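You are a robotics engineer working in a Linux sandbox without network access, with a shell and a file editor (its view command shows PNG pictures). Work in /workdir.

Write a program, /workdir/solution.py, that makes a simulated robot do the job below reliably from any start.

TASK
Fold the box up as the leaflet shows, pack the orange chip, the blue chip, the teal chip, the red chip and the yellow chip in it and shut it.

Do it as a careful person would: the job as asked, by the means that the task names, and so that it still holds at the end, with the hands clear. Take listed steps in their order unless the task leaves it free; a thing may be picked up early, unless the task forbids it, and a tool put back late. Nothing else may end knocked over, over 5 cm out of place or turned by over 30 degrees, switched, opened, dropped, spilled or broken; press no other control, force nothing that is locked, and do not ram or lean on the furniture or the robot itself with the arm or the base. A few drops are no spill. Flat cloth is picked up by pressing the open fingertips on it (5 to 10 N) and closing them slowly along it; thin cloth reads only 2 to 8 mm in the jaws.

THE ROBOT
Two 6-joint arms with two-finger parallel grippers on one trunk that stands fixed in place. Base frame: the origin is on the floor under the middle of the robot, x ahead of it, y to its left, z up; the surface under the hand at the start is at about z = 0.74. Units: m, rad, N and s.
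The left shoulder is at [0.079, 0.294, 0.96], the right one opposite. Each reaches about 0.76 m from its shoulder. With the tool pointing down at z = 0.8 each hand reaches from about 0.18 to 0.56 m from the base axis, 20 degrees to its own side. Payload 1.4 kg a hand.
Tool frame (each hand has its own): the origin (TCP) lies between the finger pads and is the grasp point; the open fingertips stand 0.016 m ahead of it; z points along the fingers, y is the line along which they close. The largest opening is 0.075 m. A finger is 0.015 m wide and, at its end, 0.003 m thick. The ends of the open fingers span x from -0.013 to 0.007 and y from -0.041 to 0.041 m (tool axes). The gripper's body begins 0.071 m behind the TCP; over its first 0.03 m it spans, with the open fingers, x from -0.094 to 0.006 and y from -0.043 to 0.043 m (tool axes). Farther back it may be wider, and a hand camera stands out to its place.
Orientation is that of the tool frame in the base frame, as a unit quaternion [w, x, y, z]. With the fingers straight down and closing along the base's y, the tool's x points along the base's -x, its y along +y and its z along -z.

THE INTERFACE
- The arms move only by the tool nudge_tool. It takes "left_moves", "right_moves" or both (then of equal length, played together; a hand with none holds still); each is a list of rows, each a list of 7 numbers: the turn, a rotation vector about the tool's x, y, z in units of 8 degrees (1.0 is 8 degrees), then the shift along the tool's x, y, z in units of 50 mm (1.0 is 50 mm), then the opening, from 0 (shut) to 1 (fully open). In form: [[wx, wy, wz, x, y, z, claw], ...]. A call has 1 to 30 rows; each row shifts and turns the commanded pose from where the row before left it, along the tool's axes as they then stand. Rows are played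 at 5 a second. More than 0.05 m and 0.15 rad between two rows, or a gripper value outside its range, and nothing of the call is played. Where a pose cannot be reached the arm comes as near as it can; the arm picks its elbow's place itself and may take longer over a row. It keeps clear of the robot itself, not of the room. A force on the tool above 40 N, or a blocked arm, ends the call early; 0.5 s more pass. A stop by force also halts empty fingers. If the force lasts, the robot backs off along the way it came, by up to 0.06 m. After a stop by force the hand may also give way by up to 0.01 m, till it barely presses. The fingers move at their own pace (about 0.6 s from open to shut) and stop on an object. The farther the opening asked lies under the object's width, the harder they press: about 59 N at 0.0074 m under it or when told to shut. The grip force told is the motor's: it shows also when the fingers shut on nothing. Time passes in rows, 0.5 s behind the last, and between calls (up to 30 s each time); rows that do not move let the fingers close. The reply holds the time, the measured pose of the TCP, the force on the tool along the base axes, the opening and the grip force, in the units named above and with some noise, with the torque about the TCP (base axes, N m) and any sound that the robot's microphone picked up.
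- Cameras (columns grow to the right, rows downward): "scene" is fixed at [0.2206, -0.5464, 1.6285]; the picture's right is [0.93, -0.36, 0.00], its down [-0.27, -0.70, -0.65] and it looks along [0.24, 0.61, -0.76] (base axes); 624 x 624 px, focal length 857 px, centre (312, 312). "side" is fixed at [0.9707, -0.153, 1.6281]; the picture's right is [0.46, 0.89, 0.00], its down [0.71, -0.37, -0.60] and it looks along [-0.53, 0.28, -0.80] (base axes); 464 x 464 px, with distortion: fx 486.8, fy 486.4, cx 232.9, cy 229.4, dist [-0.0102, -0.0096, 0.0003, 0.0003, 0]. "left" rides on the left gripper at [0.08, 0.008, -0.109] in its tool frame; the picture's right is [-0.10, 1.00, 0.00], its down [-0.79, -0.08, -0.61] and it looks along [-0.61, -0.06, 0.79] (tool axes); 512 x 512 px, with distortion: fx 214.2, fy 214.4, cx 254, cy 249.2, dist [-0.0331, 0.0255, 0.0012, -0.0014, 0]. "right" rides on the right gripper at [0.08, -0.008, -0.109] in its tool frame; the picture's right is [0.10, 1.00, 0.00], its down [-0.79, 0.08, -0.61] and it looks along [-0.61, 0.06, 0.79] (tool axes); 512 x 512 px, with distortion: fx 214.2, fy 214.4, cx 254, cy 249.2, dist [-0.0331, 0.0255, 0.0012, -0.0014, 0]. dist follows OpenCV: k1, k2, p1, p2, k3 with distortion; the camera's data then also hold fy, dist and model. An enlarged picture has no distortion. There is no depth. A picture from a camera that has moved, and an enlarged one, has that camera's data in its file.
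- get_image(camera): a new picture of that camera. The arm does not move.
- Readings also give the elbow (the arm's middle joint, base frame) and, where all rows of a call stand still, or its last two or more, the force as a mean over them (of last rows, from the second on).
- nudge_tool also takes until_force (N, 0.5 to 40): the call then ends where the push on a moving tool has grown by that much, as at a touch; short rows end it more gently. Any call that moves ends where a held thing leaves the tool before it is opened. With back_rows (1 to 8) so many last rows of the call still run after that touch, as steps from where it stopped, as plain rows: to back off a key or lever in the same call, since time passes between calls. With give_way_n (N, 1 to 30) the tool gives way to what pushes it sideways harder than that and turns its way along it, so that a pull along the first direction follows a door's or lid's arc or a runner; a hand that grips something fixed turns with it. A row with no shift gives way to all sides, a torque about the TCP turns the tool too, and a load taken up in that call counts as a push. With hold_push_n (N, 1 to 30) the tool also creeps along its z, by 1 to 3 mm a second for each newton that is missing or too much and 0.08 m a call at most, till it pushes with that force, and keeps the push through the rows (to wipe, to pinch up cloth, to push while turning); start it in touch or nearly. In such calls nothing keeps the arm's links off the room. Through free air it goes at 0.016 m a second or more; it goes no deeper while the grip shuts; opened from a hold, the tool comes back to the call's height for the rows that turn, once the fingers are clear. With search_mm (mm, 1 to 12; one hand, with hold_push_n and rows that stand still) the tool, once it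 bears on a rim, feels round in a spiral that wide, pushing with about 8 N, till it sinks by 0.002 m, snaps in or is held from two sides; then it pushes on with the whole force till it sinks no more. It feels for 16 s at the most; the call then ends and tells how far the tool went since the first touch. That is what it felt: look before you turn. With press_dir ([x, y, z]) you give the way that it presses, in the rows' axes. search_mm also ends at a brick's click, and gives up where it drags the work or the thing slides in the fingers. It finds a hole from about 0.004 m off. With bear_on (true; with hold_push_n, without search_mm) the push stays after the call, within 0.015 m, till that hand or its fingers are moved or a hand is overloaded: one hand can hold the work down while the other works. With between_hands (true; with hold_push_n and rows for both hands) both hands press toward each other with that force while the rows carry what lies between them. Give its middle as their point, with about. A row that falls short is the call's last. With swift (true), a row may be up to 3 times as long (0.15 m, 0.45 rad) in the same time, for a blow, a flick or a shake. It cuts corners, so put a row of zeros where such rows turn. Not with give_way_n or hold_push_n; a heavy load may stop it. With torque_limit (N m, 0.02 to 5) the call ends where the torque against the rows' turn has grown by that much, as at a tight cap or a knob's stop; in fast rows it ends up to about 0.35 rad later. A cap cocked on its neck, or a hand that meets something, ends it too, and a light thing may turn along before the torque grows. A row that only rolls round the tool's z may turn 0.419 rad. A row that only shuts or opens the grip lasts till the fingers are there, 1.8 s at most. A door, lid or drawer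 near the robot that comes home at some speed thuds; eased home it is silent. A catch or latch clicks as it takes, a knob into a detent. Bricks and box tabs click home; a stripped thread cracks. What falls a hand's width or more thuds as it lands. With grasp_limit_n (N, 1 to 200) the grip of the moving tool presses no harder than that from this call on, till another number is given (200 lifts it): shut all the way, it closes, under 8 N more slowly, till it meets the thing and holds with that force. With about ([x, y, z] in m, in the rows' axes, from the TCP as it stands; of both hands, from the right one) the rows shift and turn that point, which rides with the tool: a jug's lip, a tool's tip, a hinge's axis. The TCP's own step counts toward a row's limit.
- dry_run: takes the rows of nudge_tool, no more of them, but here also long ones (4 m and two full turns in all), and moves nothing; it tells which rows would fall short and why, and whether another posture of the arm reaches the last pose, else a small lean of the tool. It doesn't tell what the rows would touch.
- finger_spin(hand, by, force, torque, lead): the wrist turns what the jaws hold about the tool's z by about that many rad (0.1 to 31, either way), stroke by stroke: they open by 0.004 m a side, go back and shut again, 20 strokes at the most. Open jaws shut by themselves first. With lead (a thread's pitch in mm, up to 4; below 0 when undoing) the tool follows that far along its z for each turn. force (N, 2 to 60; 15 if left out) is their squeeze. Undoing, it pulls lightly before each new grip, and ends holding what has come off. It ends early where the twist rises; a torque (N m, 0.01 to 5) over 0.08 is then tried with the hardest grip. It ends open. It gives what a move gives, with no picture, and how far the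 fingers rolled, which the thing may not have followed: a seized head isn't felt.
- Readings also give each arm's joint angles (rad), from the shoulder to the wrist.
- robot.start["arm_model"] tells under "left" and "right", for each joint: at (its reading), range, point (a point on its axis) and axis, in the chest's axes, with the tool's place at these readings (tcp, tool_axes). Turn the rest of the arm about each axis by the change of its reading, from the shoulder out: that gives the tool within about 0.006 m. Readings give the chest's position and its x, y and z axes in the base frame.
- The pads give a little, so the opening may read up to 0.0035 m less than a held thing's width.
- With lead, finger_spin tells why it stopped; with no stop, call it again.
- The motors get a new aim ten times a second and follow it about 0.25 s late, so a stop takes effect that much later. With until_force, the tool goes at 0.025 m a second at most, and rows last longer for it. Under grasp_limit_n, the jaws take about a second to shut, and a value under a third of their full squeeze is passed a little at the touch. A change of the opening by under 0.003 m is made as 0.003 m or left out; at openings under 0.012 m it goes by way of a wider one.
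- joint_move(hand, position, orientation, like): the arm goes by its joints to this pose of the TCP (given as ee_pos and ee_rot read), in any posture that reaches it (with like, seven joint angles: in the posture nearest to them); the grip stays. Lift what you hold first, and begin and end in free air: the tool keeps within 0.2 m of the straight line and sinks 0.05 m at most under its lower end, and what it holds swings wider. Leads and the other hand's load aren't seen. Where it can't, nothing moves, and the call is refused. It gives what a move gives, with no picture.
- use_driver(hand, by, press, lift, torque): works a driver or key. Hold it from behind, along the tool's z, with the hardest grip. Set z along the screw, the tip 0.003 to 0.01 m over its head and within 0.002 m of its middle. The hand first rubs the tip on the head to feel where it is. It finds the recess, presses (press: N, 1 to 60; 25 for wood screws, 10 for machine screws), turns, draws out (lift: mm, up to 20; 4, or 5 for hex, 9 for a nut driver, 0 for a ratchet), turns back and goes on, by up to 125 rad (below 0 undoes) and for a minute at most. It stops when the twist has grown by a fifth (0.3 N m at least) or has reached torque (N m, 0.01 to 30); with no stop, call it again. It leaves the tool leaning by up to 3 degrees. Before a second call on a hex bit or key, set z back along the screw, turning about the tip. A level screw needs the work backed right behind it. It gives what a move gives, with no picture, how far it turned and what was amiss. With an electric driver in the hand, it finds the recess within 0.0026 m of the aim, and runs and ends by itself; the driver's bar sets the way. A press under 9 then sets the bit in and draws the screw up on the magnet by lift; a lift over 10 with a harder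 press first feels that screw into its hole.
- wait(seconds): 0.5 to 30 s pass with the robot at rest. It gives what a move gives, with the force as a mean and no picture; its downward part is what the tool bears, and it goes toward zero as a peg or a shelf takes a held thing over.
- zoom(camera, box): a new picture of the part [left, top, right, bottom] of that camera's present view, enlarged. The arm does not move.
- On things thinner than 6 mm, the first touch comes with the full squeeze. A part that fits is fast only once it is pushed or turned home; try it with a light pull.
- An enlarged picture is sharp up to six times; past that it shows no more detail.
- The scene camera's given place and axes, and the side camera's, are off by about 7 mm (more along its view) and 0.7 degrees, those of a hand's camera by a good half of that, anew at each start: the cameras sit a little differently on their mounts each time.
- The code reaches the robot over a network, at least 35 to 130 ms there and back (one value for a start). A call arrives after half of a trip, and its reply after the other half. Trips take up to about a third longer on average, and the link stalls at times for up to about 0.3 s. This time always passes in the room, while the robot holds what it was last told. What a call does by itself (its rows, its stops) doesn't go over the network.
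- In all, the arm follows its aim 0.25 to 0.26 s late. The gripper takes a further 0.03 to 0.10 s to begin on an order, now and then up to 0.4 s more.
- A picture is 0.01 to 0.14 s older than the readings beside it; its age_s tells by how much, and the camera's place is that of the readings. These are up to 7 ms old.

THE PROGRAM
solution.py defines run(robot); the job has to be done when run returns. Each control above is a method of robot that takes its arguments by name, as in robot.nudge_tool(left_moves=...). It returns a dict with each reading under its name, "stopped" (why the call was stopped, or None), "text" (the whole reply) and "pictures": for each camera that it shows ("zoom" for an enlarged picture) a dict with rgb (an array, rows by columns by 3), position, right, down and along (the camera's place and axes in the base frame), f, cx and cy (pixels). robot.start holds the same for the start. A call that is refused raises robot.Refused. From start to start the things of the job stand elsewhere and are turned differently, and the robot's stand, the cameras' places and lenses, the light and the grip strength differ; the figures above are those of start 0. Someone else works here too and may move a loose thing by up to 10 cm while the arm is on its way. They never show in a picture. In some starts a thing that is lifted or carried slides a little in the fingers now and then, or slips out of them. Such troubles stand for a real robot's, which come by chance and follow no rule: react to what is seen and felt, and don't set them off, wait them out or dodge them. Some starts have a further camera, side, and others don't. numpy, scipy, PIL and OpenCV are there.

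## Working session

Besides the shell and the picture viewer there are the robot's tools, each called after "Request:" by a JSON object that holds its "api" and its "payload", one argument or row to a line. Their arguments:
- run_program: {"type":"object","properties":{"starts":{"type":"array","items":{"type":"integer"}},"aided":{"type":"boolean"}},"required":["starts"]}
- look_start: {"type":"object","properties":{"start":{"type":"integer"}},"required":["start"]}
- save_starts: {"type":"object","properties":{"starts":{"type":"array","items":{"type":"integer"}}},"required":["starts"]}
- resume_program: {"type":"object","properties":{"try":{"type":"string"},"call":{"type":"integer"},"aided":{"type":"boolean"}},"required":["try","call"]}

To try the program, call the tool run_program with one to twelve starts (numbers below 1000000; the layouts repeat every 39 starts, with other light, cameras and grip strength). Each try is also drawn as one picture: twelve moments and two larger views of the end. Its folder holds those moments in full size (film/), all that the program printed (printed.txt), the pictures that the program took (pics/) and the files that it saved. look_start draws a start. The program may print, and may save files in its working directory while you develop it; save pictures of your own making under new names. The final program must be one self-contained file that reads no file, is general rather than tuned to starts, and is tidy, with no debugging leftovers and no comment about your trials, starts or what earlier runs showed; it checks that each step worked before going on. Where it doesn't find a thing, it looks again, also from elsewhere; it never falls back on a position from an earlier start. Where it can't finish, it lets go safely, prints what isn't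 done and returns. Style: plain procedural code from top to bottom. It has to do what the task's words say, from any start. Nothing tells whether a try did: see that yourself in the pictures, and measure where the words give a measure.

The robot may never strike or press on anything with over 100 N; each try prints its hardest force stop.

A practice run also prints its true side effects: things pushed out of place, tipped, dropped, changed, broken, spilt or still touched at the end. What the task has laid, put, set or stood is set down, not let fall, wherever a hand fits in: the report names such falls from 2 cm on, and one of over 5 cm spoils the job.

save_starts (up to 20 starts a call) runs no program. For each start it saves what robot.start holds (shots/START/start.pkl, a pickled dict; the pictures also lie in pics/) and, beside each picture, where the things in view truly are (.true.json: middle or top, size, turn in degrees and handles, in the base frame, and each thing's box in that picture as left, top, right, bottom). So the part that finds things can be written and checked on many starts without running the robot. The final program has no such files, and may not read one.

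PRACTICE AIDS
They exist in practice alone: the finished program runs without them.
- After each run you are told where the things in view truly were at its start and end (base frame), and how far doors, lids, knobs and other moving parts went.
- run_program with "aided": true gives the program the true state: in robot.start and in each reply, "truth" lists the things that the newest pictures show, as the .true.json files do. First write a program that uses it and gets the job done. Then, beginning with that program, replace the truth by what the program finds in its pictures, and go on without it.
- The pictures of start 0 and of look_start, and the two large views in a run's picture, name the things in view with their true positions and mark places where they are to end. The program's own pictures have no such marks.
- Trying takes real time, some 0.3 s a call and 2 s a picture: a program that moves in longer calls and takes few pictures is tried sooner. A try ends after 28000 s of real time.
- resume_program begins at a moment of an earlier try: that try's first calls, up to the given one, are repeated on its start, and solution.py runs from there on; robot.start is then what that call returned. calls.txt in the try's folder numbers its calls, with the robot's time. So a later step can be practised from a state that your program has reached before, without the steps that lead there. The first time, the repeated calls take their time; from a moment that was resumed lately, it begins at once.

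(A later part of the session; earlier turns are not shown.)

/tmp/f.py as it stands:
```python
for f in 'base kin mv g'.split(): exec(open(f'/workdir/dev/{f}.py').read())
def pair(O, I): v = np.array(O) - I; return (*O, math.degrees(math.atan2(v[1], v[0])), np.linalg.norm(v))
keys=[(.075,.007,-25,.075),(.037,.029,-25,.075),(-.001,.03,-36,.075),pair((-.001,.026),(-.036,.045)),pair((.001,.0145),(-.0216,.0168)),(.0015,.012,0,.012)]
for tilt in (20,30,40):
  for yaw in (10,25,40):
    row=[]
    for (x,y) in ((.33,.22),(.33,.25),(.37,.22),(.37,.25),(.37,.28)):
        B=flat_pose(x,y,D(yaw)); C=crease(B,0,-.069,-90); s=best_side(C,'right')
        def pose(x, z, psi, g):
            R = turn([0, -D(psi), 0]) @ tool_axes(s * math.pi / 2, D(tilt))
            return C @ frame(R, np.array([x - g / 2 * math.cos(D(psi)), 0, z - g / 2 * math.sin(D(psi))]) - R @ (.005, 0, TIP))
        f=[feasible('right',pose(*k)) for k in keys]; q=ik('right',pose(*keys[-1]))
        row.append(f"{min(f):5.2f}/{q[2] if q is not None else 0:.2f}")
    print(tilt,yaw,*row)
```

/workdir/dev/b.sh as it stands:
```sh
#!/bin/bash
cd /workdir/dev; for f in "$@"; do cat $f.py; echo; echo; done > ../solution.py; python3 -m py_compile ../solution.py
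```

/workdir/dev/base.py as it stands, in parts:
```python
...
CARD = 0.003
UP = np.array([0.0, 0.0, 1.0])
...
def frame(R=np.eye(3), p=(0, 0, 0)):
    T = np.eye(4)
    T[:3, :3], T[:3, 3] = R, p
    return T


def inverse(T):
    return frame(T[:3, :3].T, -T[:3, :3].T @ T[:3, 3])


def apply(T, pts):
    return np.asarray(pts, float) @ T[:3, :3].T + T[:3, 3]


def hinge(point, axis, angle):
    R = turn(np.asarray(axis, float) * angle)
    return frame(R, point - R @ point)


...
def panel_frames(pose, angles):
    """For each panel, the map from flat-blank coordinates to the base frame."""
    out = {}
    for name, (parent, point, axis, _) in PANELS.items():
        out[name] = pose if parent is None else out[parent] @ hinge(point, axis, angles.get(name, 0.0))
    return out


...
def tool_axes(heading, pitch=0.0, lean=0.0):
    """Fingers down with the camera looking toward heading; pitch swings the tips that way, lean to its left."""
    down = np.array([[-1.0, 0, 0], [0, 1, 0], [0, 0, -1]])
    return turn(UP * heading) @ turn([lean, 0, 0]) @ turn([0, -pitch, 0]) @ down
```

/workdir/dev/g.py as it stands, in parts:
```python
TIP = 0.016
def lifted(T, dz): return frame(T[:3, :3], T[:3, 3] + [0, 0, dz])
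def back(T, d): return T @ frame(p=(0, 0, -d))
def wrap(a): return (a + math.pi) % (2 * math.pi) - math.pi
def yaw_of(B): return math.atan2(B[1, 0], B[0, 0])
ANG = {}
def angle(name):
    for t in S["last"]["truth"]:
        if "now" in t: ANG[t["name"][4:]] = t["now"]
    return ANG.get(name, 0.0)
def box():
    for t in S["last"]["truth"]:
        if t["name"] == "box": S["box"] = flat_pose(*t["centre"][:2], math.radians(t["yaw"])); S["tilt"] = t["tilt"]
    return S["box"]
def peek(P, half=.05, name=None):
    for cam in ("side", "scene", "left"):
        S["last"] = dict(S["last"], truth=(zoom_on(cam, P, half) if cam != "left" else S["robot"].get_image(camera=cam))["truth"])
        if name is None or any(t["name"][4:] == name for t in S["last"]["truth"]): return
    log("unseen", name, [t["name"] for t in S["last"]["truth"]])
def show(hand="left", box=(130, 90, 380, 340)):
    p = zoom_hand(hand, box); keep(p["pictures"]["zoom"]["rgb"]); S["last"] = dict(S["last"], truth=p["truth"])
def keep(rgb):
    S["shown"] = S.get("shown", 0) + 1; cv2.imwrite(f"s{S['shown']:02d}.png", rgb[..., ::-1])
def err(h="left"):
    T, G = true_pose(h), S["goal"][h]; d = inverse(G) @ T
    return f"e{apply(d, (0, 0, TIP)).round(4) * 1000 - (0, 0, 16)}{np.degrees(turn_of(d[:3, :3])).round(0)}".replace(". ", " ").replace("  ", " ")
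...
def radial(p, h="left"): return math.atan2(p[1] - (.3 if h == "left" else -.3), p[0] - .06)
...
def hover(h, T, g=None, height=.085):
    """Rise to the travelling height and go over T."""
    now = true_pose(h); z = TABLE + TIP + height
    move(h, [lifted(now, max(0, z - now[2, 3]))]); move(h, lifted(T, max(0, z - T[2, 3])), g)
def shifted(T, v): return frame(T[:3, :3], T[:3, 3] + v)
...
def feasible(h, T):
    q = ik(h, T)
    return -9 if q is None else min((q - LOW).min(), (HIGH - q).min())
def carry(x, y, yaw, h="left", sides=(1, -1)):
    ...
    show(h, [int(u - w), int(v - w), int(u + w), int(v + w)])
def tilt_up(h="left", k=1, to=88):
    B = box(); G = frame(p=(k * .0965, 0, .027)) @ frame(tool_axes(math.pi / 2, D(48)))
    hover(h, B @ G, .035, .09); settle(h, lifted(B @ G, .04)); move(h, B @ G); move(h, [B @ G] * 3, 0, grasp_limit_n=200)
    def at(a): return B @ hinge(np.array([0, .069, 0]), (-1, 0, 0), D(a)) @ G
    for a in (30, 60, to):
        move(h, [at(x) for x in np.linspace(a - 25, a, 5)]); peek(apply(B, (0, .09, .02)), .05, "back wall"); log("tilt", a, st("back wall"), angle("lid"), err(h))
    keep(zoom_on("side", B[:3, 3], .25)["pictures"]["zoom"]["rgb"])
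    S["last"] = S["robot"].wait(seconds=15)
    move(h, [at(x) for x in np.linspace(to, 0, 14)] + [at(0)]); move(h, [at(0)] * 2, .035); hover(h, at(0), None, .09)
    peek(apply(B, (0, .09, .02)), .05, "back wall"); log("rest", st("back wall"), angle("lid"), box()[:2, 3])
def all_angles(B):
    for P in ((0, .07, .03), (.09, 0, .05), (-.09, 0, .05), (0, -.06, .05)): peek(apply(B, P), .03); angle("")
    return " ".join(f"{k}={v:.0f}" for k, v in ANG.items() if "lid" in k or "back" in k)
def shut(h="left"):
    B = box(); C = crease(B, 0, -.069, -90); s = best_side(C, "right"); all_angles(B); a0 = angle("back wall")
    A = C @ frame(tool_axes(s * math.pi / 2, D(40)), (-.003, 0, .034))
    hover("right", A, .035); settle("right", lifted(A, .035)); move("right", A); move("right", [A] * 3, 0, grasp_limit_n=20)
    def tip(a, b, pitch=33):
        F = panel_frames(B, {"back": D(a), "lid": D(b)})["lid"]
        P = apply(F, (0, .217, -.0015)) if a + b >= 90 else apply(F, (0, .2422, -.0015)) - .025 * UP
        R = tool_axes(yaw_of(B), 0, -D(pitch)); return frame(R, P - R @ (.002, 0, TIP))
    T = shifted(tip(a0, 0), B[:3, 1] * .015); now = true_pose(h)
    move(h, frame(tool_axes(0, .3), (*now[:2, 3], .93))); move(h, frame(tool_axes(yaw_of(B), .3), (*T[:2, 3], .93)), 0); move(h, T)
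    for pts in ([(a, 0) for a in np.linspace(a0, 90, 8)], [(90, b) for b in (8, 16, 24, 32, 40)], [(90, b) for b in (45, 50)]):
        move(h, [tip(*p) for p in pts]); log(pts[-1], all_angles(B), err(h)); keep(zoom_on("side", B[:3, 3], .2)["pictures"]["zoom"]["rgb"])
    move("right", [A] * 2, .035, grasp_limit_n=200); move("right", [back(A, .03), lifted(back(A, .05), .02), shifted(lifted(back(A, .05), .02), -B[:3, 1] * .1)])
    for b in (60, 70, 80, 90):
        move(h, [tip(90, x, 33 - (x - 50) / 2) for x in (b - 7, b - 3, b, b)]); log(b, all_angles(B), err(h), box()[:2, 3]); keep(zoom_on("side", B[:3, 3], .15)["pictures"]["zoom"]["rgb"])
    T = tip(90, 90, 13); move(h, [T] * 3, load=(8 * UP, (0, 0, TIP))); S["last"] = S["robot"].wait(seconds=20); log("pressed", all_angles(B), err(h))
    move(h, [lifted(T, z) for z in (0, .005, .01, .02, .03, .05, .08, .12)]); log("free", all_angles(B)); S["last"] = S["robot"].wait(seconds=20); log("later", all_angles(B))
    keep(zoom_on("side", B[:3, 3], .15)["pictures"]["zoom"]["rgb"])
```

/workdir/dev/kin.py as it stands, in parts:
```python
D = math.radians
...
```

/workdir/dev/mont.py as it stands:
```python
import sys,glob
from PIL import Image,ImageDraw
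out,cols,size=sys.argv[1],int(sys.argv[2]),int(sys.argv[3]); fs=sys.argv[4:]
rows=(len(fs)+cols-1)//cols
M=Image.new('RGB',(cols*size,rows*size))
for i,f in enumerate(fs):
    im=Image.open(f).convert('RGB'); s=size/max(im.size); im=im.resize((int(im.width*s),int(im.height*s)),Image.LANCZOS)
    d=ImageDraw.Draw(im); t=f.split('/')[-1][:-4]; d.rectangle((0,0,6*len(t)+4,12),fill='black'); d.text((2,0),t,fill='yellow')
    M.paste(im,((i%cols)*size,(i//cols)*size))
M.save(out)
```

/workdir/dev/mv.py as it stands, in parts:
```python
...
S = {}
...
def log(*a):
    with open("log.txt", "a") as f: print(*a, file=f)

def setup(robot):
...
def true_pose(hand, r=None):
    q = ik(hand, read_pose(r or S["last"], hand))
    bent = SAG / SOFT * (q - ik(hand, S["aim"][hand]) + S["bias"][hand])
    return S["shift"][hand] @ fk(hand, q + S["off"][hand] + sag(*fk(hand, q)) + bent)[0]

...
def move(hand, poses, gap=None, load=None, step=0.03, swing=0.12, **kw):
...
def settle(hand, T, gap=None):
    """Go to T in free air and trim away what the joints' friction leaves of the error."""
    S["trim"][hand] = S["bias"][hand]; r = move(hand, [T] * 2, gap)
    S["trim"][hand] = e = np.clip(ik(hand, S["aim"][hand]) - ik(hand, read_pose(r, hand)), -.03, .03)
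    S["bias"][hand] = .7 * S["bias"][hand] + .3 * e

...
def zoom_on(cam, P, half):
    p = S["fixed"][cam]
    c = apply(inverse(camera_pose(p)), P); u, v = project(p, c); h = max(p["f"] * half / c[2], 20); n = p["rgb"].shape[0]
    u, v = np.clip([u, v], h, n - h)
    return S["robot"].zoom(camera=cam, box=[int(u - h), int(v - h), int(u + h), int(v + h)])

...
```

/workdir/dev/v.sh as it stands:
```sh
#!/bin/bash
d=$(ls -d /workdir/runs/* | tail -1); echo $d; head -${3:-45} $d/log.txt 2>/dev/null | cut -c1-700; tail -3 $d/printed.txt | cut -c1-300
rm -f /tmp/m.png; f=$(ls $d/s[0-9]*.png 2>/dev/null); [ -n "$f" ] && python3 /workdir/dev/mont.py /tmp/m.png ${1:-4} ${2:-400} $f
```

View /tmp/m.png

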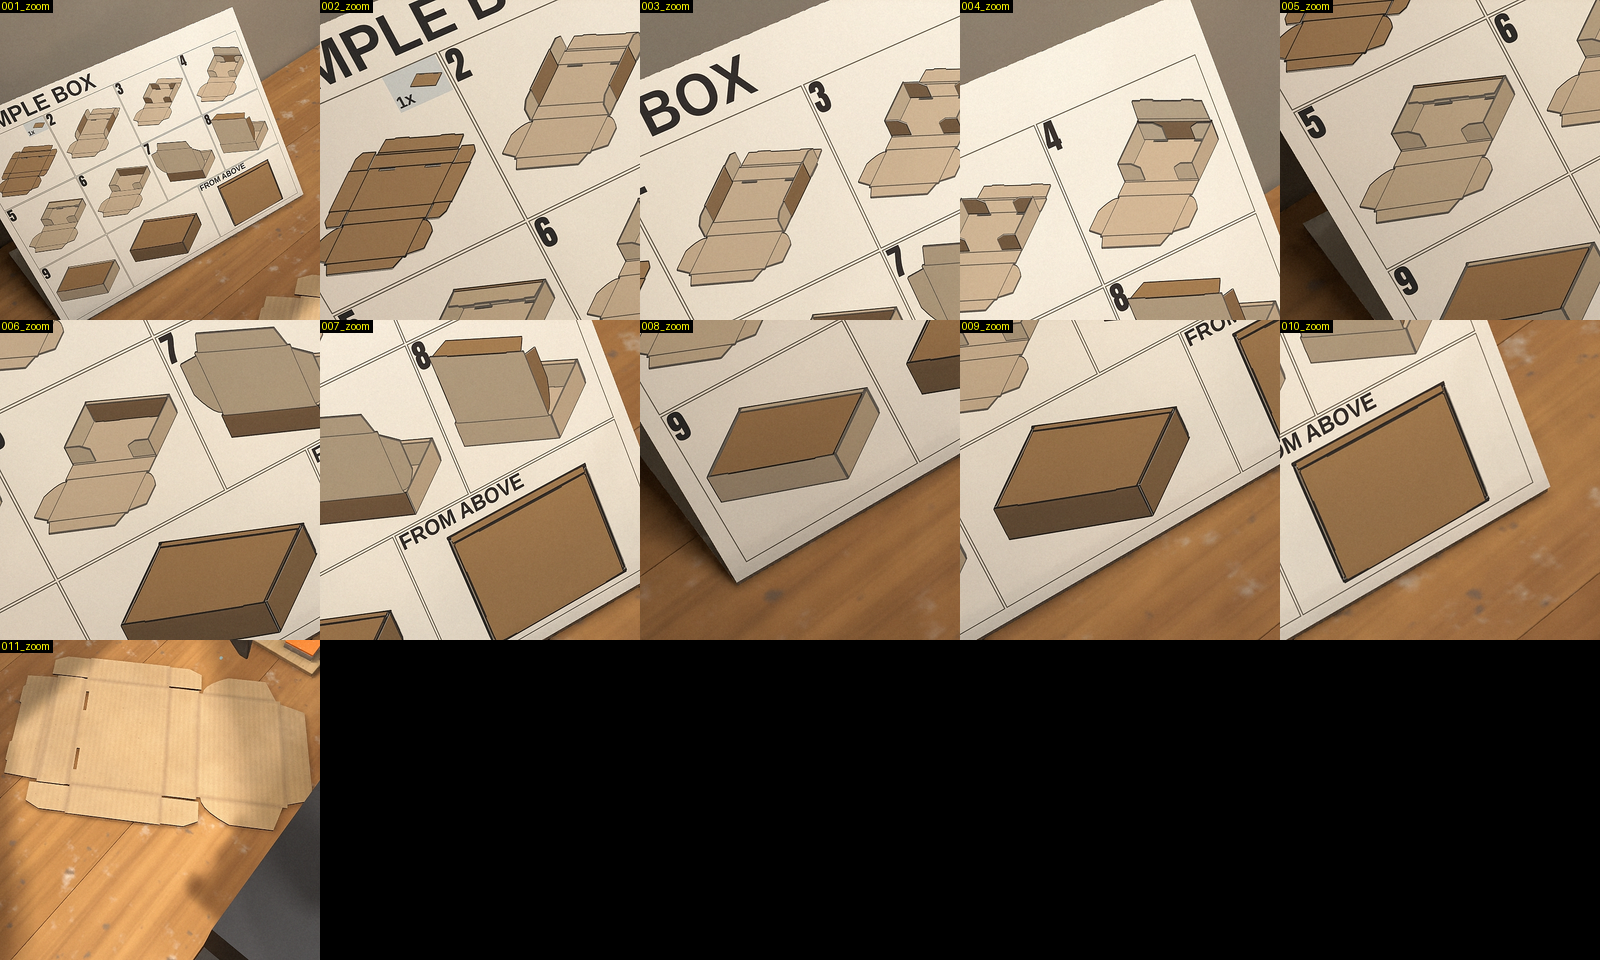

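```bash
cd /workdir/dev
grep -n "wait" ../runs/064_start12/calls.txt | tail -4; tail -32 ../runs/064_start12/calls.txt | tr '\n' ';'
python3 - <<'E'
s=open('g.py').read()
s=s[:s.index('def shut(')]+'''def shut(h="left"):
    B = box(); all_angles(B); a0 = angle("back wall"); o = "right"; yaw = yaw_of(B)
    def pic(): keep(zoom_on("side", B[:3, 3], .17)["pictures"]["zoom"]["rgb"])
    A = B @ frame(tool_axes(math.pi / 2, D(50)), (.0965, -.04, .036))
    hover(o, A, .03, .1); settle(o, lifted(A, .035)); move(o, A); move(o, [A] * 3, 0, grasp_limit_n=25)
    def tip(a, b, s=.1):
        F = panel_frames(B, {"back": D(a), "lid": D(b)})["lid"]
        P = apply(F, (0, .114 + s, -.0015)) if a + b >= 90 else apply(F, (0, .2422, -.0015)) - (.128 - s) * UP
        R = tool_axes(yaw, D(10), -D(30)); return frame(R, P - R @ (.004, -.002, TIP))
    T = shifted(tip(a0, 0), B[:3, 1] * .015); now = true_pose(h)
    move(h, frame(tool_axes(0, .3), (*now[:2, 3], .93))); move(h, frame(tool_axes(yaw, .3), (*T[:2, 3], .93)), 0); move(h, T)
    for pts in ([(a, 0) for a in np.linspace(a0, 90, 8)], [(90, b, .1 - b * .001) for b in (8, 16, 24, 32, 40)]):
        move(h, [tip(*p) for p in pts]); log(pts[-1], all_angles(B), err(h), box()[:2, 3]); pic()
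    def horn(y, z): R = tool_axes(math.pi / 2, D(38)); return B @ frame(R, np.array([0, y, z]) - R @ (-.003, 0, TIP))
    move(o, [A] * 2, .03, grasp_limit_n=200); move(o, [back(A, .03), shifted(lifted(back(A, .04), .015), -B[:3, 1] * .03)]); move(o, horn(-.095, .056), .05); settle(o, horn(-.085, .054))
    move(h, [tip(90, b, .06) for b in (48, 56, 62, 66, 66)]); log("high", all_angles(B), err(h), box()[:2, 3]); show(o, (100, 60, 410, 370))
    move(o, [horn(y, .053) for y in (-.075, -.065, -.056, -.056)], load=[None] + [(-4 * B[:3, 1], (0, 0, TIP))] * 3); log("pushed", all_angles(B), err(h), err(o), box()[:2, 3]); show(o, (100, 60, 410, 370))
    for b in (72, 78):
        move(h, [tip(90, x, .06) for x in (b - 3, b, b)], load=(5 * UP, (0, 0, TIP))); log(b, all_angles(B), err(h), err(o), box()[:2, 3]); show(o, (100, 60, 410, 370))
    move(o, [horn(-.07, .056), horn(-.1, .06)]); log("away", all_angles(B), err(h), box()[:2, 3]); show(o, (100, 60, 410, 370))
    move(h, [tip(90, x, .06) for x in (82, 86, 90, 90)], load=(10 * UP, (0, 0, TIP))); log("down", all_angles(B), err(h), box()[:2, 3]); S["last"] = S["robot"].wait(seconds=20)
    T = tip(90, 90, .06); move(h, [lifted(T, z) for z in (0, .005, .01, .02, .03, .05, .08, .12)]); log("free", all_angles(B)); S["last"] = S["robot"].wait(seconds=30); log("later", all_angles(B))
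    show(o, (100, 60, 410, 370)); pic()
'''
s=s.replace('''((0, .07, .03), (.09, 0, .05), (-.09, 0, .05), (0, -.06, .05)): peek(apply(B, P), .03); angle("")
    return " ".join(f"{k}={v:.0f}" for k, v in ANG.items() if "lid" in k or "back" in k)''','''((0, .07, .03), (0, -.03, .07)):
        for cam in ("side", "scene"): S["last"] = dict(S["last"], truth=zoom_on(cam, apply(B, P), .05)["truth"]); angle("")
    return " ".join(f"{k.replace('lid ', '')}={v:.1f}" for k, v in sorted(ANG.items()) if "lid" in k or "back wall" in k)''')
open('g.py','w').write(s)
E
cat > e7.py <<'E'
def run(robot):
    setup(robot); box(); carry(.335, .215, -22)
    tilt_up(); shut()
E
./b.sh base kin mv g e7
```

```text
519:519 986.8 s wait
550:550 1040.8 s wait
561:561 1072.0 s wait
572:572 1102.8 s wait
544 1024.0 s nudge_tool;545 1025.0 s nudge_tool;546 1026.7 s nudge_tool;547 1028.1 s nudge_tool;548 1035.4 s nudge_tool;549 1037.2 s nudge_tool;550 1040.8 s wait;551 1043.9 s nudge_tool;552 1044.0 s zoom;553 1044.9 s nudge_tool;554 1046.2 s nudge_tool;555 1047.7 s nudge_tool;556 1048.7 s nudge_tool;557 1050.3 s nudge_tool;558 1051.6 s nudge_tool;559 1053.9 s nudge_tool;560 1056.4 s nudge_tool;561 1072.0 s wait;562 1074.7 s nudge_tool;563 1074.8 s zoom;564 1075.7 s nudge_tool;565 1076.5 s nudge_tool;566 1077.9 s nudge_tool;567 1079.0 s nudge_tool;568 1080.7 s nudge_tool;569 1082.0 s nudge_tool;570 1084.3 s nudge_tool;571 1087.2 s nudge_tool;572 1102.8 s wait;573 1105.5 s nudge_tool;574 1105.6 s zoom;575 1105.8 s zoom;
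```

Request:
{"api": "resume_program", "payload": {
  "try": "runs/064_start12",
  "call": 552,
  "aided": true
}}

```text
start 12: the program crashed; ended at 1107 s after 37 calls; force stops 0; side effects: none; picture: runs/069_start12/film.png
truly, at the start (base frame, m): box middle [0.392, 0.09, 0.741], turned 3.0 degrees; orange chip middle [0.257, -0.189, 0.757], turned -89.0 degrees; box inside top [0.392, 0.092, 0.743], turned 3.0 degrees; blue chip middle [0.297, -0.281, 0.757], turned -94.0 degrees; teal chip middle [0.345, -0.193, 0.757], turned -92.0 degrees; red chip middle [0.385, -0.284, 0.757], turned -88.0 degrees; yellow chip middle [0.433, -0.196, 0.757], turned -95.0 degrees; chip board middle [0.343, -0.238, 0.744], turned -92.0 degrees; box left front ear middle [0.278, -0.011, 0.741], turned to -0.0 degrees (shut 90.0, open 0.0); box left side middle [0.273, 0.083, 0.741], turned to 0.0 degrees (shut 90.0, open 0.0); box front wall middle [0.397, -0.002, 0.741], turned to -0.0 degrees (shut 90.0, open 0.0); box wall top middle [0.398, -0.028, 0.741], turned to -0.0 degrees (shut 90.0, open 0.0); box inner wall middle [0.4, -0.053, 0.741], turned to 0.0 degrees (shut 90.0, open 0.0); box left back ear middle [0.268, 0.174, 0.741], turned to 0.0 degrees (shut 90.0, open 0.0); yellow cloth middle [0.461, -0.409, 0.757], its own corners [[0.449, -0.427, 0.754], [0.337, -0.405, 0.749], [0.501, -0.349, 0.741], [0.576, -0.455, 0.741]], 28% lying open; box back wall middle [0.386, 0.182, 0.741], turned to -0.0 degrees (shut 90.0, open 0.0)
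truly, at the end (base frame, m): box middle [0.336, 0.231, 0.741], turned -22.0 degrees; orange chip middle [0.257, -0.189, 0.757], turned -89.0 degrees; box inside top [0.337, 0.232, 0.743], turned -22.0 degrees; blue chip middle [0.297, -0.281, 0.757], turned -94.0 degrees; teal chip middle [0.345, -0.193, 0.757], turned -92.0 degrees; red chip middle [0.385, -0.284, 0.757], turned -88.0 degrees; yellow chip middle [0.433, -0.196, 0.757], turned -95.0 degrees; box right side middle [0.425, 0.194, 0.764], turned to 90.1 degrees (shut 90.0, open 0.0); box right back ear middle [0.428, 0.267, 0.764], turned to 83.7 degrees (shut 90.0, open 0.0); box wall top middle [0.311, 0.169, 0.787], turned to 85.3 degrees (shut 90.0, open 0.0); box inner wall middle [0.312, 0.173, 0.765], turned to 93.8 degrees (shut 90.0, open 0.0); box front wall middle [0.31, 0.166, 0.764], turned to 89.4 degrees (shut 90.0, open 0.0); box back wall middle [0.37, 0.314, 0.749], turned to 18.3 degrees (shut 90.0, open 0.0); box right lid wing middle [0.487, 0.353, 0.792], turned to 85.2 degrees (shut 90.0, open 0.0); box left front ear middle [0.248, 0.195, 0.765], turned to 89.6 degrees (shut 90.0, open 0.0); box left back ear middle [0.295, 0.32, 0.764], turned to 86.7 degrees (shut 90.0, open 0.0)
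truly, parts that move: box left front ear turns from 90 (shut) to 0 (open) degrees: -0 at the start, -0 to 89.6 on the way, 89.6 at the end; box left side turns from 90 (shut) to 0 (open) degrees: 0 at the start, 0 to 88.9 on the way, 88.9 at the end; box front wall turns from 90 (shut) to 0 (open) degrees: -0 at the start, -0 to 89.7 on the way, 89.4 at the end; box wall top turns from 90 (shut) to 0 (open) degrees: -0 at the start, -0 to 85.3 on the way, 85.3 at the end; box inner wall turns from 90 (shut) to 0 (open) degrees: 0 at the start, 0 to 94.1 on the way, 93.8 at the end; box left back ear turns from 90 (shut) to 0 (open) degrees: 0 at the start, 0 to 87.2 on the way, 86.7 at the end; box back wall turns from 90 (shut) to 0 (open) degrees: -0 at the start, -0.2 to 43.4 on the way, 18.3 at the end; box right side turns from 90 (shut) to 0 (open) degrees: 88.9 at the start, 88.9 to 90.1 on the way, 90.1 at the end
Traceback (most recent call last):
  File "solution.py", line 520, in run
    tilt_up(); shut()
               ~~~~^^
  File "solution.py", line 497, in shut
    hover(o, A, .03, .1); settle(o, lifted(A, .035)); move(o, A); move(o, [A] * 3, 0, grasp_limit_n=25)
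    ~~~~~^^^^^^^^^^^^^^^
  File "solution.py", line 341, in hover
    move(h, [lifted(now, max(0, z - now[2, 3]))]); move(h, lifted(T, max(0, z - T[2, 3])), g)
                                                   ~~~~^^^^^^^^^^^^^^^^^^^^^^^^^^^^^^^^^^^^^^
  File "solution.py", line 242, in move
    raise Blocked(r["stopped"])
<run_path>.Blocked: None
```

```bash
cd /workdir; dev/v.sh 5 360
```

```text
/workdir/runs/069_start12
carried 0.0025 [0.331 0.218] -21
tilt 30 1/g2/G51/N-2/tilt2 0.0 e[-5.1 0.7 6.1][-0 -2 -1.]
tilt 60 28/g2/G51/N9/tilt28 0.0 e[-11.1 -3.5 -2.5][ 1 -3 -2.]
tilt 88 43/g2/G52/N10/tilt43 0.4 e[ 7.5 -2 -6.1][ 1 1 -2.]
rest 18/g35/G0/N-3 0.4 [0.336 0.231]
   > right hand out of reach, approached as far as the arm can: row 7 (row 7: the arm would meet the other arm; short by 0.00
  File "solution.py", line 242, in move
    raise Blocked(r["stopped"])
<run_path>.Blocked: None
```

```bash
cd /workdir/dev; python3 - <<'E'
s=open('g.py').read()
s=s.replace('G = frame(p=(k * .0965, 0, .027)) @ frame(tool_axes(math.pi / 2, D(48)))','G = frame(tool_axes(0, D(10)), (0, -.066, .028))')
s=s.replace('def tilt_up(h="left", k=1, to=88)','def tilt_up(h="left", k=1, to=80)')
s=s.replace('''    hover(o, A, .03, .1); settle(o, lifted(A, .035))''','''    now = true_pose(h); move(h, frame(tool_axes(0, .3), (*now[:2, 3], .93))); move(h, frame(tool_axes(yaw, .3), (*apply(B, (0, .22, 0))[:2], .93)), 0)
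    hover(o, A, .03, .1); settle(o, lifted(A, .035))''')
s=s.replace('''    move(h, frame(tool_axes(0, .3), (*now[:2, 3], .93))); move(h, frame(tool_axes(yaw, .3), (*T[:2, 3], .93)), 0); move(h, T)''','''    move(h, T)''')
open('g.py','w').write(s)
E
./b.sh base kin mv g e7
```

```text
(no output)
```

Request:
{"api": "resume_program", "payload": {
  "try": "runs/064_start12",
  "call": 552,
  "aided": true
}}

```text
start 12: the program crashed; ended at 1073 s after 22 calls; force stops 0; side effects: sample box front is still touched; sample box inner is still touched; picture: runs/070_start12/film.png
truly, at the start (base frame, m): box middle [0.392, 0.09, 0.741], turned 3.0 degrees; orange chip middle [0.257, -0.189, 0.757], turned -89.0 degrees; box inside top [0.392, 0.092, 0.743], turned 3.0 degrees; blue chip middle [0.297, -0.281, 0.757], turned -94.0 degrees; teal chip middle [0.345, -0.193, 0.757], turned -92.0 degrees; red chip middle [0.385, -0.284, 0.757], turned -88.0 degrees; yellow chip middle [0.433, -0.196, 0.757], turned -95.0 degrees; chip board middle [0.343, -0.238, 0.744], turned -92.0 degrees; box left front ear middle [0.278, -0.011, 0.741], turned to -0.0 degrees (shut 90.0, open 0.0); box left side middle [0.273, 0.083, 0.741], turned to 0.0 degrees (shut 90.0, open 0.0); box front wall middle [0.397, -0.002, 0.741], turned to -0.0 degrees (shut 90.0, open 0.0); box wall top middle [0.398, -0.028, 0.741], turned to -0.0 degrees (shut 90.0, open 0.0); box inner wall middle [0.4, -0.053, 0.741], turned to 0.0 degrees (shut 90.0, open 0.0); box left back ear middle [0.268, 0.174, 0.741], turned to 0.0 degrees (shut 90.0, open 0.0); yellow cloth middle [0.461, -0.409, 0.757], its own corners [[0.449, -0.427, 0.754], [0.337, -0.405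, 0.749], [0.501, -0.349, 0.741], [0.576, -0.455, 0.741]], 28% lying open; box back wall middle [0.386, 0.182, 0.741], turned to -0.0 degrees (shut 90.0, open 0.0)
truly, at the end (base frame, m): box middle [0.347, 0.258, 0.799], turned -21.0 degrees; orange chip middle [0.257, -0.189, 0.757], turned -89.0 degrees; box inside top [0.347, 0.26, 0.798], turned -21.0 degrees; blue chip middle [0.297, -0.281, 0.757], turned -94.0 degrees; teal chip middle [0.345, -0.193, 0.757], turned -92.0 degrees; red chip middle [0.385, -0.284, 0.757], turned -88.0 degrees; yellow chip middle [0.433, -0.196, 0.757], turned -95.0 degrees; box inner wall middle [0.341, 0.243, 0.863], turned to 92.6 degrees (shut 90.0, open 0.0); box front wall middle [0.34, 0.239, 0.869], turned to 90.5 degrees (shut 90.0, open 0.0); box wall top middle [0.347, 0.259, 0.878], turned to 88.2 degrees (shut 90.0, open 0.0); box right front ear middle [0.404, 0.217, 0.866], turned to 90.0 degrees (shut 90.0, open 0.0); box left side middle [0.263, 0.31, 0.812], turned to 89.1 degrees (shut 90.0, open 0.0); box right side middle [0.444, 0.241, 0.812], turned to 89.1 degrees (shut 90.0, open 0.0); box back wall middle [0.368, 0.315, 0.742], turned to 55.5 degrees (shut 90.0, open 0.0); box left back ear middle [0.3, 0.336, 0.756], turned to 86.8 degrees (shut 90.0, open 0.0); box right back ear middle [0.434, 0.286, 0.756], turned to 86.6 degrees (shut 90.0, open 0.0)
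truly, parts that move: box left front ear turns from 90 (shut) to 0 (open) degrees: -0 at the start, -0 to 89.9 on the way, 89.9 at the end; box left side turns from 90 (shut) to 0 (open) degrees: 0 at the start, 0 to 89.1 on the way, 89.1 at the end; box front wall turns from 90 (shut) to 0 (open) degrees: -0 at the start, -0 to 90.5 on the way, 90.5 at the end; box wall top turns from 90 (shut) to 0 (open) degrees: -0 at the start, -0 to 88.3 on the way, 88.2 at the end; box inner wall turns from 90 (shut) to 0 (open) degrees: 0 at the start, 0 to 94.5 on the way, 92.6 at the end; box left back ear turns from 90 (shut) to 0 (open) degrees: 0 at the start, 0 to 86.8 on the way, 86.8 at the end; box back wall turns from 90 (shut) to 0 (open) degrees: -0 at the start, -0 to 55.5 on the way, 55.5 at the end; box lid flap turns from 90 (shut) to 0 (open) degrees: 72.4 at the start, 72.4 to 72.4 on the way, 72.4 at the end
Traceback (most recent call last):
  File "solution.py", line 521, in run
    tilt_up(); shut()
    ~~~~~~~^^
  File "solution.py", line 484, in tilt_up
    move(h, [at(x) for x in np.linspace(a - 25, a, 5)]); peek(apply(B, (0, .09, .02)), .05, "back wall"); log("tilt", a, st("back wall"), angle("lid"), err(h))
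    ~~~~^^^^^^^^^^^^^^^^^^^^^^^^^^^^^^^^^^^^^^^^^^^^^^^
  File "solution.py", line 224, in move
    b = to_aim(hand, b, ld)
  File "solution.py", line 203, in to_aim
    if (q < LOW).any() or (q > HIGH).any(): raise RuntimeError(f"out of reach {hand} {T[:3, 3].round(3)} {q.round(2)}")
                                            ^^^^^^^^^^^^^^^^^^^^^^^^^^^^^^^^^^^^^^^^^^^^^^^^^^^^^^^^^^^^^^^^^^^^^^^^^^^
RuntimeError: out of reach left [0.346 0.258 0.877] [-0.26  0.86  1.56  1.58  0.63 -0.93]
```

```bash
cd /workdir; dev/v.sh 5 360
```

```text
/workdir/runs/070_start12
carried 0.0025 [0.331 0.218] -21
tilt 30 16/g9/G51/N2/tilt25 0.0 e[-5.1 13.7 1 ][-5 -1 -1.]
tilt 60 56/g9/G51/N6/tilt56 0.0 e[-5.2 10.5 -0.7][-3 -0 0.]
    if (q < LOW).any() or (q > HIGH).any(): raise RuntimeError(f"out of reach {hand} {T[:3, 3].round(3)} {q.round(2)}")
                                            ^^^^^^^^^^^^^^^^^^^^^^^^^^^^^^^^^^^^^^^^^^^^^^^^^^^^^^^^^^^^^^^^^^^^^^^^^^^
RuntimeError: out of reach left [0.346 0.258 0.877] [-0.26  0.86  1.56  1.58  0.63 -0.93]
```

```bash
cd /workdir/dev; python3 - <<'E'
s=open('g.py').read()
s=s.replace('G = frame(tool_axes(0, D(10)), (0, -.066, .028))','G = max((frame(tool_axes(0, D(p)), (0, -.066, .028)) for p in range(0, 45, 5)), key=lambda G: min(feasible(h, B @ hinge(np.array([0, .069, 0]), (-1, 0, 0), D(a)) @ G) for a in (0, 40, to)))')
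open('g.py','w').write(s)
E
./b.sh base kin mv g e7
```

```text
(no output)
```

Request:
{"api": "resume_program", "payload": {
  "try": "runs/064_start12",
  "call": 552,
  "aided": true
}}

```text
start 12: the program crashed; ended at 1067 s after 16 calls; force stops 0; side effects: none; picture: runs/071_start12/film.png
truly, at the start (base frame, m): box middle [0.392, 0.09, 0.741], turned 3.0 degrees; orange chip middle [0.257, -0.189, 0.757], turned -89.0 degrees; box inside top [0.392, 0.092, 0.743], turned 3.0 degrees; blue chip middle [0.297, -0.281, 0.757], turned -94.0 degrees; teal chip middle [0.345, -0.193, 0.757], turned -92.0 degrees; red chip middle [0.385, -0.284, 0.757], turned -88.0 degrees; yellow chip middle [0.433, -0.196, 0.757], turned -95.0 degrees; chip board middle [0.343, -0.238, 0.744], turned -92.0 degrees; box left front ear middle [0.278, -0.011, 0.741], turned to -0.0 degrees (shut 90.0, open 0.0); box left side middle [0.273, 0.083, 0.741], turned to 0.0 degrees (shut 90.0, open 0.0); box front wall middle [0.397, -0.002, 0.741], turned to -0.0 degrees (shut 90.0, open 0.0); box wall top middle [0.398, -0.028, 0.741], turned to -0.0 degrees (shut 90.0, open 0.0); box inner wall middle [0.4, -0.053, 0.741], turned to 0.0 degrees (shut 90.0, open 0.0); box left back ear middle [0.268, 0.174, 0.741], turned to 0.0 degrees (shut 90.0, open 0.0); yellow cloth middle [0.461, -0.409, 0.757], its own corners [[0.449, -0.427, 0.754], [0.337, -0.405, 0.749], [0.501, -0.349, 0.741], [0.576, -0.455, 0.741]], 28% lying open; box back wall middle [0.386, 0.182, 0.741], turned to -0.0 degrees (shut 90.0, open 0.0)
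truly, at the end (base frame, m): box middle [0.331, 0.219, 0.742], turned -22.0 degrees; orange chip middle [0.257, -0.189, 0.757], turned -89.0 degrees; box inside top [0.331, 0.22, 0.743], turned -22.0 degrees; blue chip middle [0.297, -0.281, 0.757], turned -94.0 degrees; teal chip middle [0.345, -0.193, 0.757], turned -92.0 degrees; red chip middle [0.385, -0.284, 0.757], turned -88.0 degrees; yellow chip middle [0.433, -0.196, 0.757], turned -95.0 degrees; box wall top middle [0.307, 0.157, 0.787], turned to 85.2 degrees (shut 90.0, open 0.0); box inner wall middle [0.308, 0.161, 0.765], turned to 93.8 degrees (shut 90.0, open 0.0); box front wall middle [0.305, 0.154, 0.764], turned to 89.4 degrees (shut 90.0, open 0.0); box left front ear middle [0.243, 0.183, 0.765], turned to 89.6 degrees (shut 90.0, open 0.0); box right front ear middle [0.37, 0.132, 0.765], turned to 89.6 degrees (shut 90.0, open 0.0); box left side middle [0.241, 0.254, 0.764], turned to 88.9 degrees (shut 90.0, open 0.0); box right side middle [0.421, 0.183, 0.764], turned to 88.9 degrees (shut 90.0, open 0.0); chip board middle [0.343, -0.238, 0.744], turned -92.0 degrees; box left back ear middle [0.289, 0.308, 0.764], turned to 86.8 degrees (shut 90.0, open 0.0)
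truly, parts that move: box left front ear turns from 90 (shut) to 0 (open) degrees: -0 at the start, -0 to 89.6 on the way, 89.6 at the end; box left side turns from 90 (shut) to 0 (open) degrees: 0 at the start, 0 to 88.9 on the way, 88.9 at the end; box front wall turns from 90 (shut) to 0 (open) degrees: -0 at the start, -0 to 89.4 on the way, 89.4 at the end; box wall top turns from 90 (shut) to 0 (open) degrees: -0 at the start, -0 to 85.2 on the way, 85.2 at the end; box inner wall turns from 90 (shut) to 0 (open) degrees: 0 at the start, 0 to 93.8 on the way, 93.8 at the end; box left back ear turns from 90 (shut) to 0 (open) degrees: 0 at the start, 0 to 86.8 on the way, 86.8 at the end; box back wall turns from 90 (shut) to 0 (open) degrees: -0 at the start, -0 to -0 on the way, -0 at the end; box lid flap turns from 90 (shut) to 0 (open) degrees: 72.4 at the start, 72.4 to 72.4 on the way, 72.4 at the end
Traceback (most recent call last):
  File "solution.py", line 521, in run
    tilt_up(); shut()
    ~~~~~~~^^
  File "solution.py", line 481, in tilt_up
    hover(h, B @ G, .035, .09); settle(h, lifted(B @ G, .04)); move(h, B @ G); move(h, [B @ G] * 3, 0, grasp_limit_n=200)
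                                ~~~~~~^^^^^^^^^^^^^^^^^^^^^^^
  File "solution.py", line 248, in settle
    S["trim"][hand] = S["bias"][hand]; r = move(hand, [T] * 2, gap)
                                           ~~~~^^^^^^^^^^^^^^^^^^^^
  File "solution.py", line 242, in move
    raise Blocked(r["stopped"])
<run_path>.Blocked: None
```

```bash
cd /workdir; dev/v.sh 5 360
```

```text
/workdir/runs/071_start12
carried 0.0025 [0.331 0.219] -22
   > left hand out of reach, approached as far as the arm can: row 1 (row 1: the arm would meet the robot's body; short by 0.
  File "solution.py", line 242, in move
    raise Blocked(r["stopped"])
<run_path>.Blocked: None
```

```bash
cd /workdir/dev; cat > e7.py <<'E'
def run(robot):
    setup(robot); box(); carry(.39, .25, 0)
    tilt_up(); carry(.335, .215, -22); shut()
E
./b.sh base kin mv g e7
```

```text
(no output)
```

Request:
{"api": "resume_program", "payload": {
  "try": "runs/064_start12",
  "call": 552,
  "aided": true
}}

```text
start 12: the program ran to its end; ended at 1213 s after 120 calls; force stops 0; side effects: none; picture: runs/072_start12/film.png
truly, at the start (base frame, m): box middle [0.392, 0.09, 0.741], turned 3.0 degrees; orange chip middle [0.257, -0.189, 0.757], turned -89.0 degrees; box inside top [0.392, 0.092, 0.743], turned 3.0 degrees; blue chip middle [0.297, -0.281, 0.757], turned -94.0 degrees; teal chip middle [0.345, -0.193, 0.757], turned -92.0 degrees; red chip middle [0.385, -0.284, 0.757], turned -88.0 degrees; yellow chip middle [0.433, -0.196, 0.757], turned -95.0 degrees; chip board middle [0.343, -0.238, 0.744], turned -92.0 degrees; box left front ear middle [0.278, -0.011, 0.741], turned to -0.0 degrees (shut 90.0, open 0.0); box left side middle [0.273, 0.083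, 0.741], turned to 0.0 degrees (shut 90.0, open 0.0); box front wall middle [0.397, -0.002, 0.741], turned to -0.0 degrees (shut 90.0, open 0.0); box wall top middle [0.398, -0.028, 0.741], turned to -0.0 degrees (shut 90.0, open 0.0); box inner wall middle [0.4, -0.053, 0.741], turned to 0.0 degrees (shut 90.0, open 0.0); box left back ear middle [0.268, 0.174, 0.741], turned to 0.0 degrees (shut 90.0, open 0.0); yellow cloth middle [0.461, -0.409, 0.757], its own corners [[0.449, -0.427, 0.754], [0.337, -0.405, 0.749], [0.501, -0.349, 0.741], [0.576, -0.455, 0.741]], 28% lying open; box back wall middle [0.386, 0.182, 0.741], turned to -0.0 degrees (shut 90.0, open 0.0)
truly, at the end (base frame, m): box middle [0.277, 0.054, 0.741], turned -18.0 degrees; orange chip middle [0.257, -0.189, 0.757], turned -89.0 degrees; box inside top [0.278, 0.055, 0.743], turned -18.0 degrees; blue chip middle [0.297, -0.281, 0.757], turned -94.0 degrees; teal chip middle [0.345, -0.193, 0.757], turned -92.0 degrees; red chip middle [0.385, -0.284, 0.757], turned -88.0 degrees; yellow chip middle [0.433, -0.196, 0.757], turned -95.0 degrees; box lid flap middle [0.331, 0.216, 0.889], turned to 67.5 degrees (shut 90.0, open 0.0); box back wall middle [0.304, 0.135, 0.757], turned to 42.6 degrees (shut 90.0, open 0.0); box left back ear middle [0.23, 0.14, 0.764], turned to 87.7 degrees (shut 90.0, open 0.0); box lid middle [0.322, 0.188, 0.823], turned to 10.1 degrees (shut 90.0, open 0.0); box right back ear middle [0.366, 0.095, 0.764], turned to 86.3 degrees (shut 90.0, open 0.0); box left side middle [0.185, 0.084, 0.764], turned to 89.0 degrees (shut 90.0, open 0.0); box left lid wing middle [0.231, 0.206, 0.835], turned to 89.7 degrees (shut 90.0, open 0.0); box wall top middle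 [0.256, -0.009, 0.787], turned to 87.0 degrees (shut 90.0, open 0.0); box inner wall middle [0.258, -0.005, 0.765], turned to 92.0 degrees (shut 90.0, open 0.0)
truly, parts that move: box left front ear turns from 90 (shut) to 0 (open) degrees: -0 at the start, -0 to 90 on the way, 89.6 at the end; box left side turns from 90 (shut) to 0 (open) degrees: 0 at the start, 0 to 89.1 on the way, 89 at the end; box front wall turns from 90 (shut) to 0 (open) degrees: -0 at the start, -0 to 90.5 on the way, 89.3 at the end; box wall top turns from 90 (shut) to 0 (open) degrees: -0 at the start, -0 to 87.2 on the way, 87 at the end; box inner wall turns from 90 (shut) to 0 (open) degrees: 0 at the start, 0 to 94.4 on the way, 92 at the end; box left back ear turns from 90 (shut) to 0 (open) degrees: 0 at the start, 0 to 88.5 on the way, 87.7 at the end; box back wall turns from 90 (shut) to 0 (open) degrees: -0 at the start, -0 to 90.6 on the way, 42.6 at the end; box lid flap turns from 90 (shut) to 0 (open) degrees: 72.4 at the start, 64.9 to 72.4 on the way, 67.5 at the end
```

```bash
cd /workdir; dev/v.sh 5 360
```

```text
/workdir/runs/072_start12
carried 0.0025 [0.388 0.251] 0
tilt 30 21/g9/G51/N1/tilt26 0.0 e[-5.3 11.8 2.4][-4 -2 -1.]
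tilt 60 55/g9/G51/N4/tilt56 0.0 e[-9.5 10 -0.3][-3 -2 1.]
tilt 80 77/g9/G51/N2/tilt79 0.0 e[-3  1 -0.4][ 0 -1 0.]
unseen back wall ['box', 'orange chip', 'box inside', 'blue chip', 'teal chip', 'red chip', 'yellow chip', 'box wall top', 'box inner wall', 'box front wall', 'box left front ear', 'box left side', 'box right side', 'chip board', 'box left back ear', 'box right back ear']
rest 77/g35/G0/N-3 0.0 [0.39  0.248]
carried 0.0025 [0.33  0.214] -22
(np.float64(90.0), 0) back wall=35.0 left wing=89.7 lid=6.7 flap=72.3 right wing=85.2 e[2.3 5.5 1.2][-0 1 1.] [0.327 0.213]
(90, 40, 0.060000000000000005) back wall=90.6 left wing=89.7 lid=27.7 flap=71.5 right wing=85.2 e[ 2.4 -1.9 -9.6][-0 0 0.] [0.326 0.211]
high back wall=50.0 left wing=89.7 lid=11.9 flap=66.1 right wing=85.2 e[ 0.8 1.8 -0.3][-0 -0 1.] [0.288 0.094]
pushed back wall=49.8 left wing=89.7 lid=11.9 flap=66.2 right wing=85.2 e[0.6 1.9 0 ][-0 -0 1.] e[-19.6 -1.8 -0.3][ 0 -4 -0.] [0.288 0.093]
72 back wall=44.6 left wing=89.7 lid=11.0 flap=66.9 right wing=85.2 e[-0.3 4.5 1.9][-0 -0 2.] e[-19.3 -1.6  0.1][ 0 -4 -0.] [0.283 0.078]
78 back wall=42.1 left wing=89.7 lid=10.6 flap=67.2 right wing=85.2 e[0.2 4.7 1.4][-1 -0 2.] e[-19.3 -1.4  0.2][ 0 -4 -0.] [0.28  0.069]
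away back wall=42.0 left wing=89.7 lid=10.6 flap=67.2 right wing=85.2 e[0.1 4.9 1.6][-1 -0 2.] [0.28  0.068]
down back wall=37.7 left wing=89.7 lid=9.8 flap=67.5 right wing=85.2 e[ 0.8 11.6 4.5][-2 -0 3.] [0.277 0.054]
free back wall=42.6 left wing=89.7 lid=10.1 flap=67.5 right wing=85.2
later back wall=42.6 left wing=89.7 lid=10.1 flap=67.5 right wing=85.2
```

View /tmp/m.png

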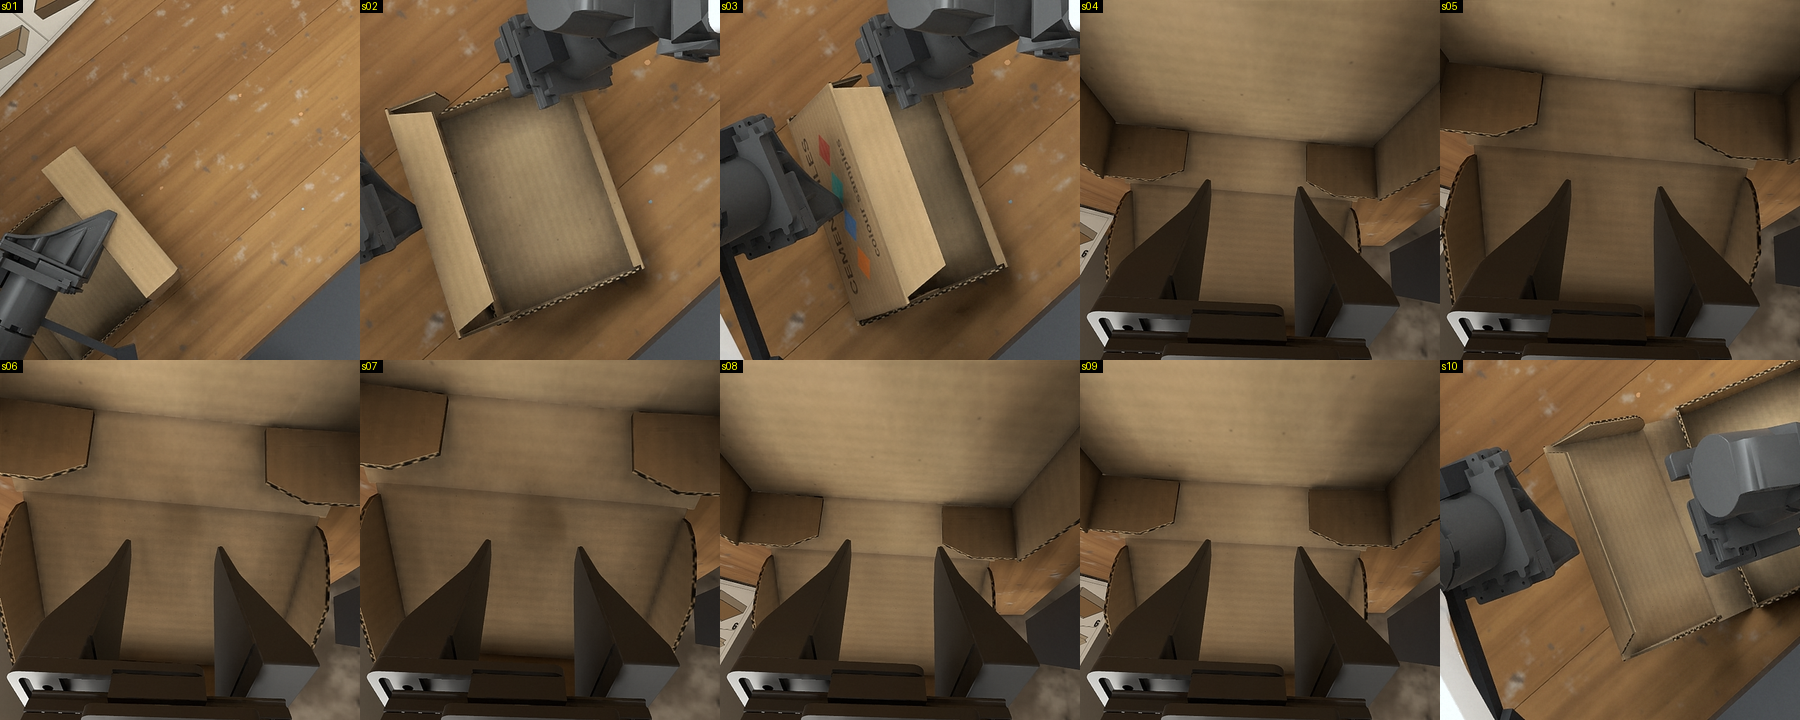

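```bash
cd /workdir; sed -n '575,625p' runs/072_start12/calls.txt | tr '\n' ';'
```

```text
575 1075.5 s nudge_tool;576 1075.6 s zoom;577 1075.7 s zoom;578 1091.4 s wait;579 1095.0 s nudge_tool;580 1096.3 s nudge_tool;581 1097.5 s nudge_tool;582 1098.4 s nudge_tool;583 1098.5 s zoom;584 1098.7 s zoom;585 1098.8 s get_image;586 1099.0 s zoom;587 1099.1 s zoom;588 1100.0 s nudge_tool;589 1103.6 s nudge_tool;590 1104.7 s nudge_tool;591 1105.7 s nudge_tool;592 1108.5 s nudge_tool;593 1111.2 s nudge_tool;594 1112.8 s nudge_tool;595 1114.1 s nudge_tool;596 1114.9 s nudge_tool;597 1115.0 s zoom;598 1115.2 s zoom;599 1115.3 s zoom;600 1115.5 s zoom;601 1119.5 s nudge_tool;602 1122.0 s nudge_tool;603 1122.8 s nudge_tool;604 1126.1 s nudge_tool;605 1127.3 s nudge_tool;606 1128.4 s nudge_tool;607 1131.5 s nudge_tool;608 1133.4 s nudge_tool;609 1135.8 s nudge_tool;610 1136.0 s zoom;611 1136.1 s zoom;612 1136.3 s zoom;613 1136.4 s zoom;614 1136.6 s zoom;615 1138.2 s nudge_tool;616 1138.4 s zoom;617 1138.5 s zoom;618 1138.7 s zoom;619 1138.8 s zoom;620 1139.0 s zoom;621 1140.7 s nudge_tool;622 1141.9 s nudge_tool;623 1143.4 s nudge_tool;624 1144.4 s nudge_tool;625 1146.0 s nudge_tool;
```

```bash
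cd /workdir/dev; cat >> g.py <<'E'
def pack(h="right", pitch=30):
    S["last"] = dict(S["last"], truth=S["robot"].get_image(camera="scene")["truth"])
    chips = [t for t in S["last"]["truth"] if t["name"].endswith("chip")]
    def at(P, hd, dz): R = tool_axes(hd, D(pitch)); return frame(R, P + dz * UP - R @ (.003, 0, TIP))
    for k, (t, spot) in enumerate(zip(chips, [(-.044, .033), (.044, .033), (0, .033), (-.034, -.024), (.034, -.024)])):
        B = box(); hd = yaw_of(B) + math.pi / 2
        if k == 2:
            T = at(apply(B, (0, .033, CARD / 2)), hd, .006); hover(h, T, .02); settle(h, lifted(T, .025)); move(h, [T] * 2); move(h, [T] * 6, list(np.linspace(.02, .057, 6))); hover(h, T, .05)
        P = np.array([*t["centre"][:2], .749]); a = max((D(t["yaw"] + 90 * j) for j in range(4)), key=lambda a: math.cos(a - radial(P, h) - .2))
        T = at(P, a, .006); hover(h, T, .07); settle(h, lifted(T, .025)); move(h, [T] * 2); move(h, [T] * 4, 0, grasp_limit_n=20); g = S["last"][h + "_finger_gap"]
        T = at(apply(B, (*spot, CARD / 2)), hd, .0065); hover(h, T); settle(h, lifted(T, .05)); settle(h, lifted(T, .02)); move(h, [T] * 3); e = err(h); move(h, [T] * 3, .055, grasp_limit_n=200); hover(h, T)
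        show(h, (60, 20, 450, 410)); B = box()
        log(t["name"], g, e, B[:2, 3], [((apply(inverse(B), c["centre"]) * 1000).round(), round(math.degrees(wrap(4 * (D(c["yaw"]) - yaw_of(B))) / 4))) for c in S["last"]["truth"] if c["name"].endswith("chip") and c["centre"][1] > .05])
E
cat > e7.py <<'E'
def run(robot):
    setup(robot); box(); carry(.37, .19, -28)
    move("left", frame(tool_axes(0, .3), (.4, .5, .9))); pack()
E
./b.sh base kin mv g e7
```

```text
(no output)
```

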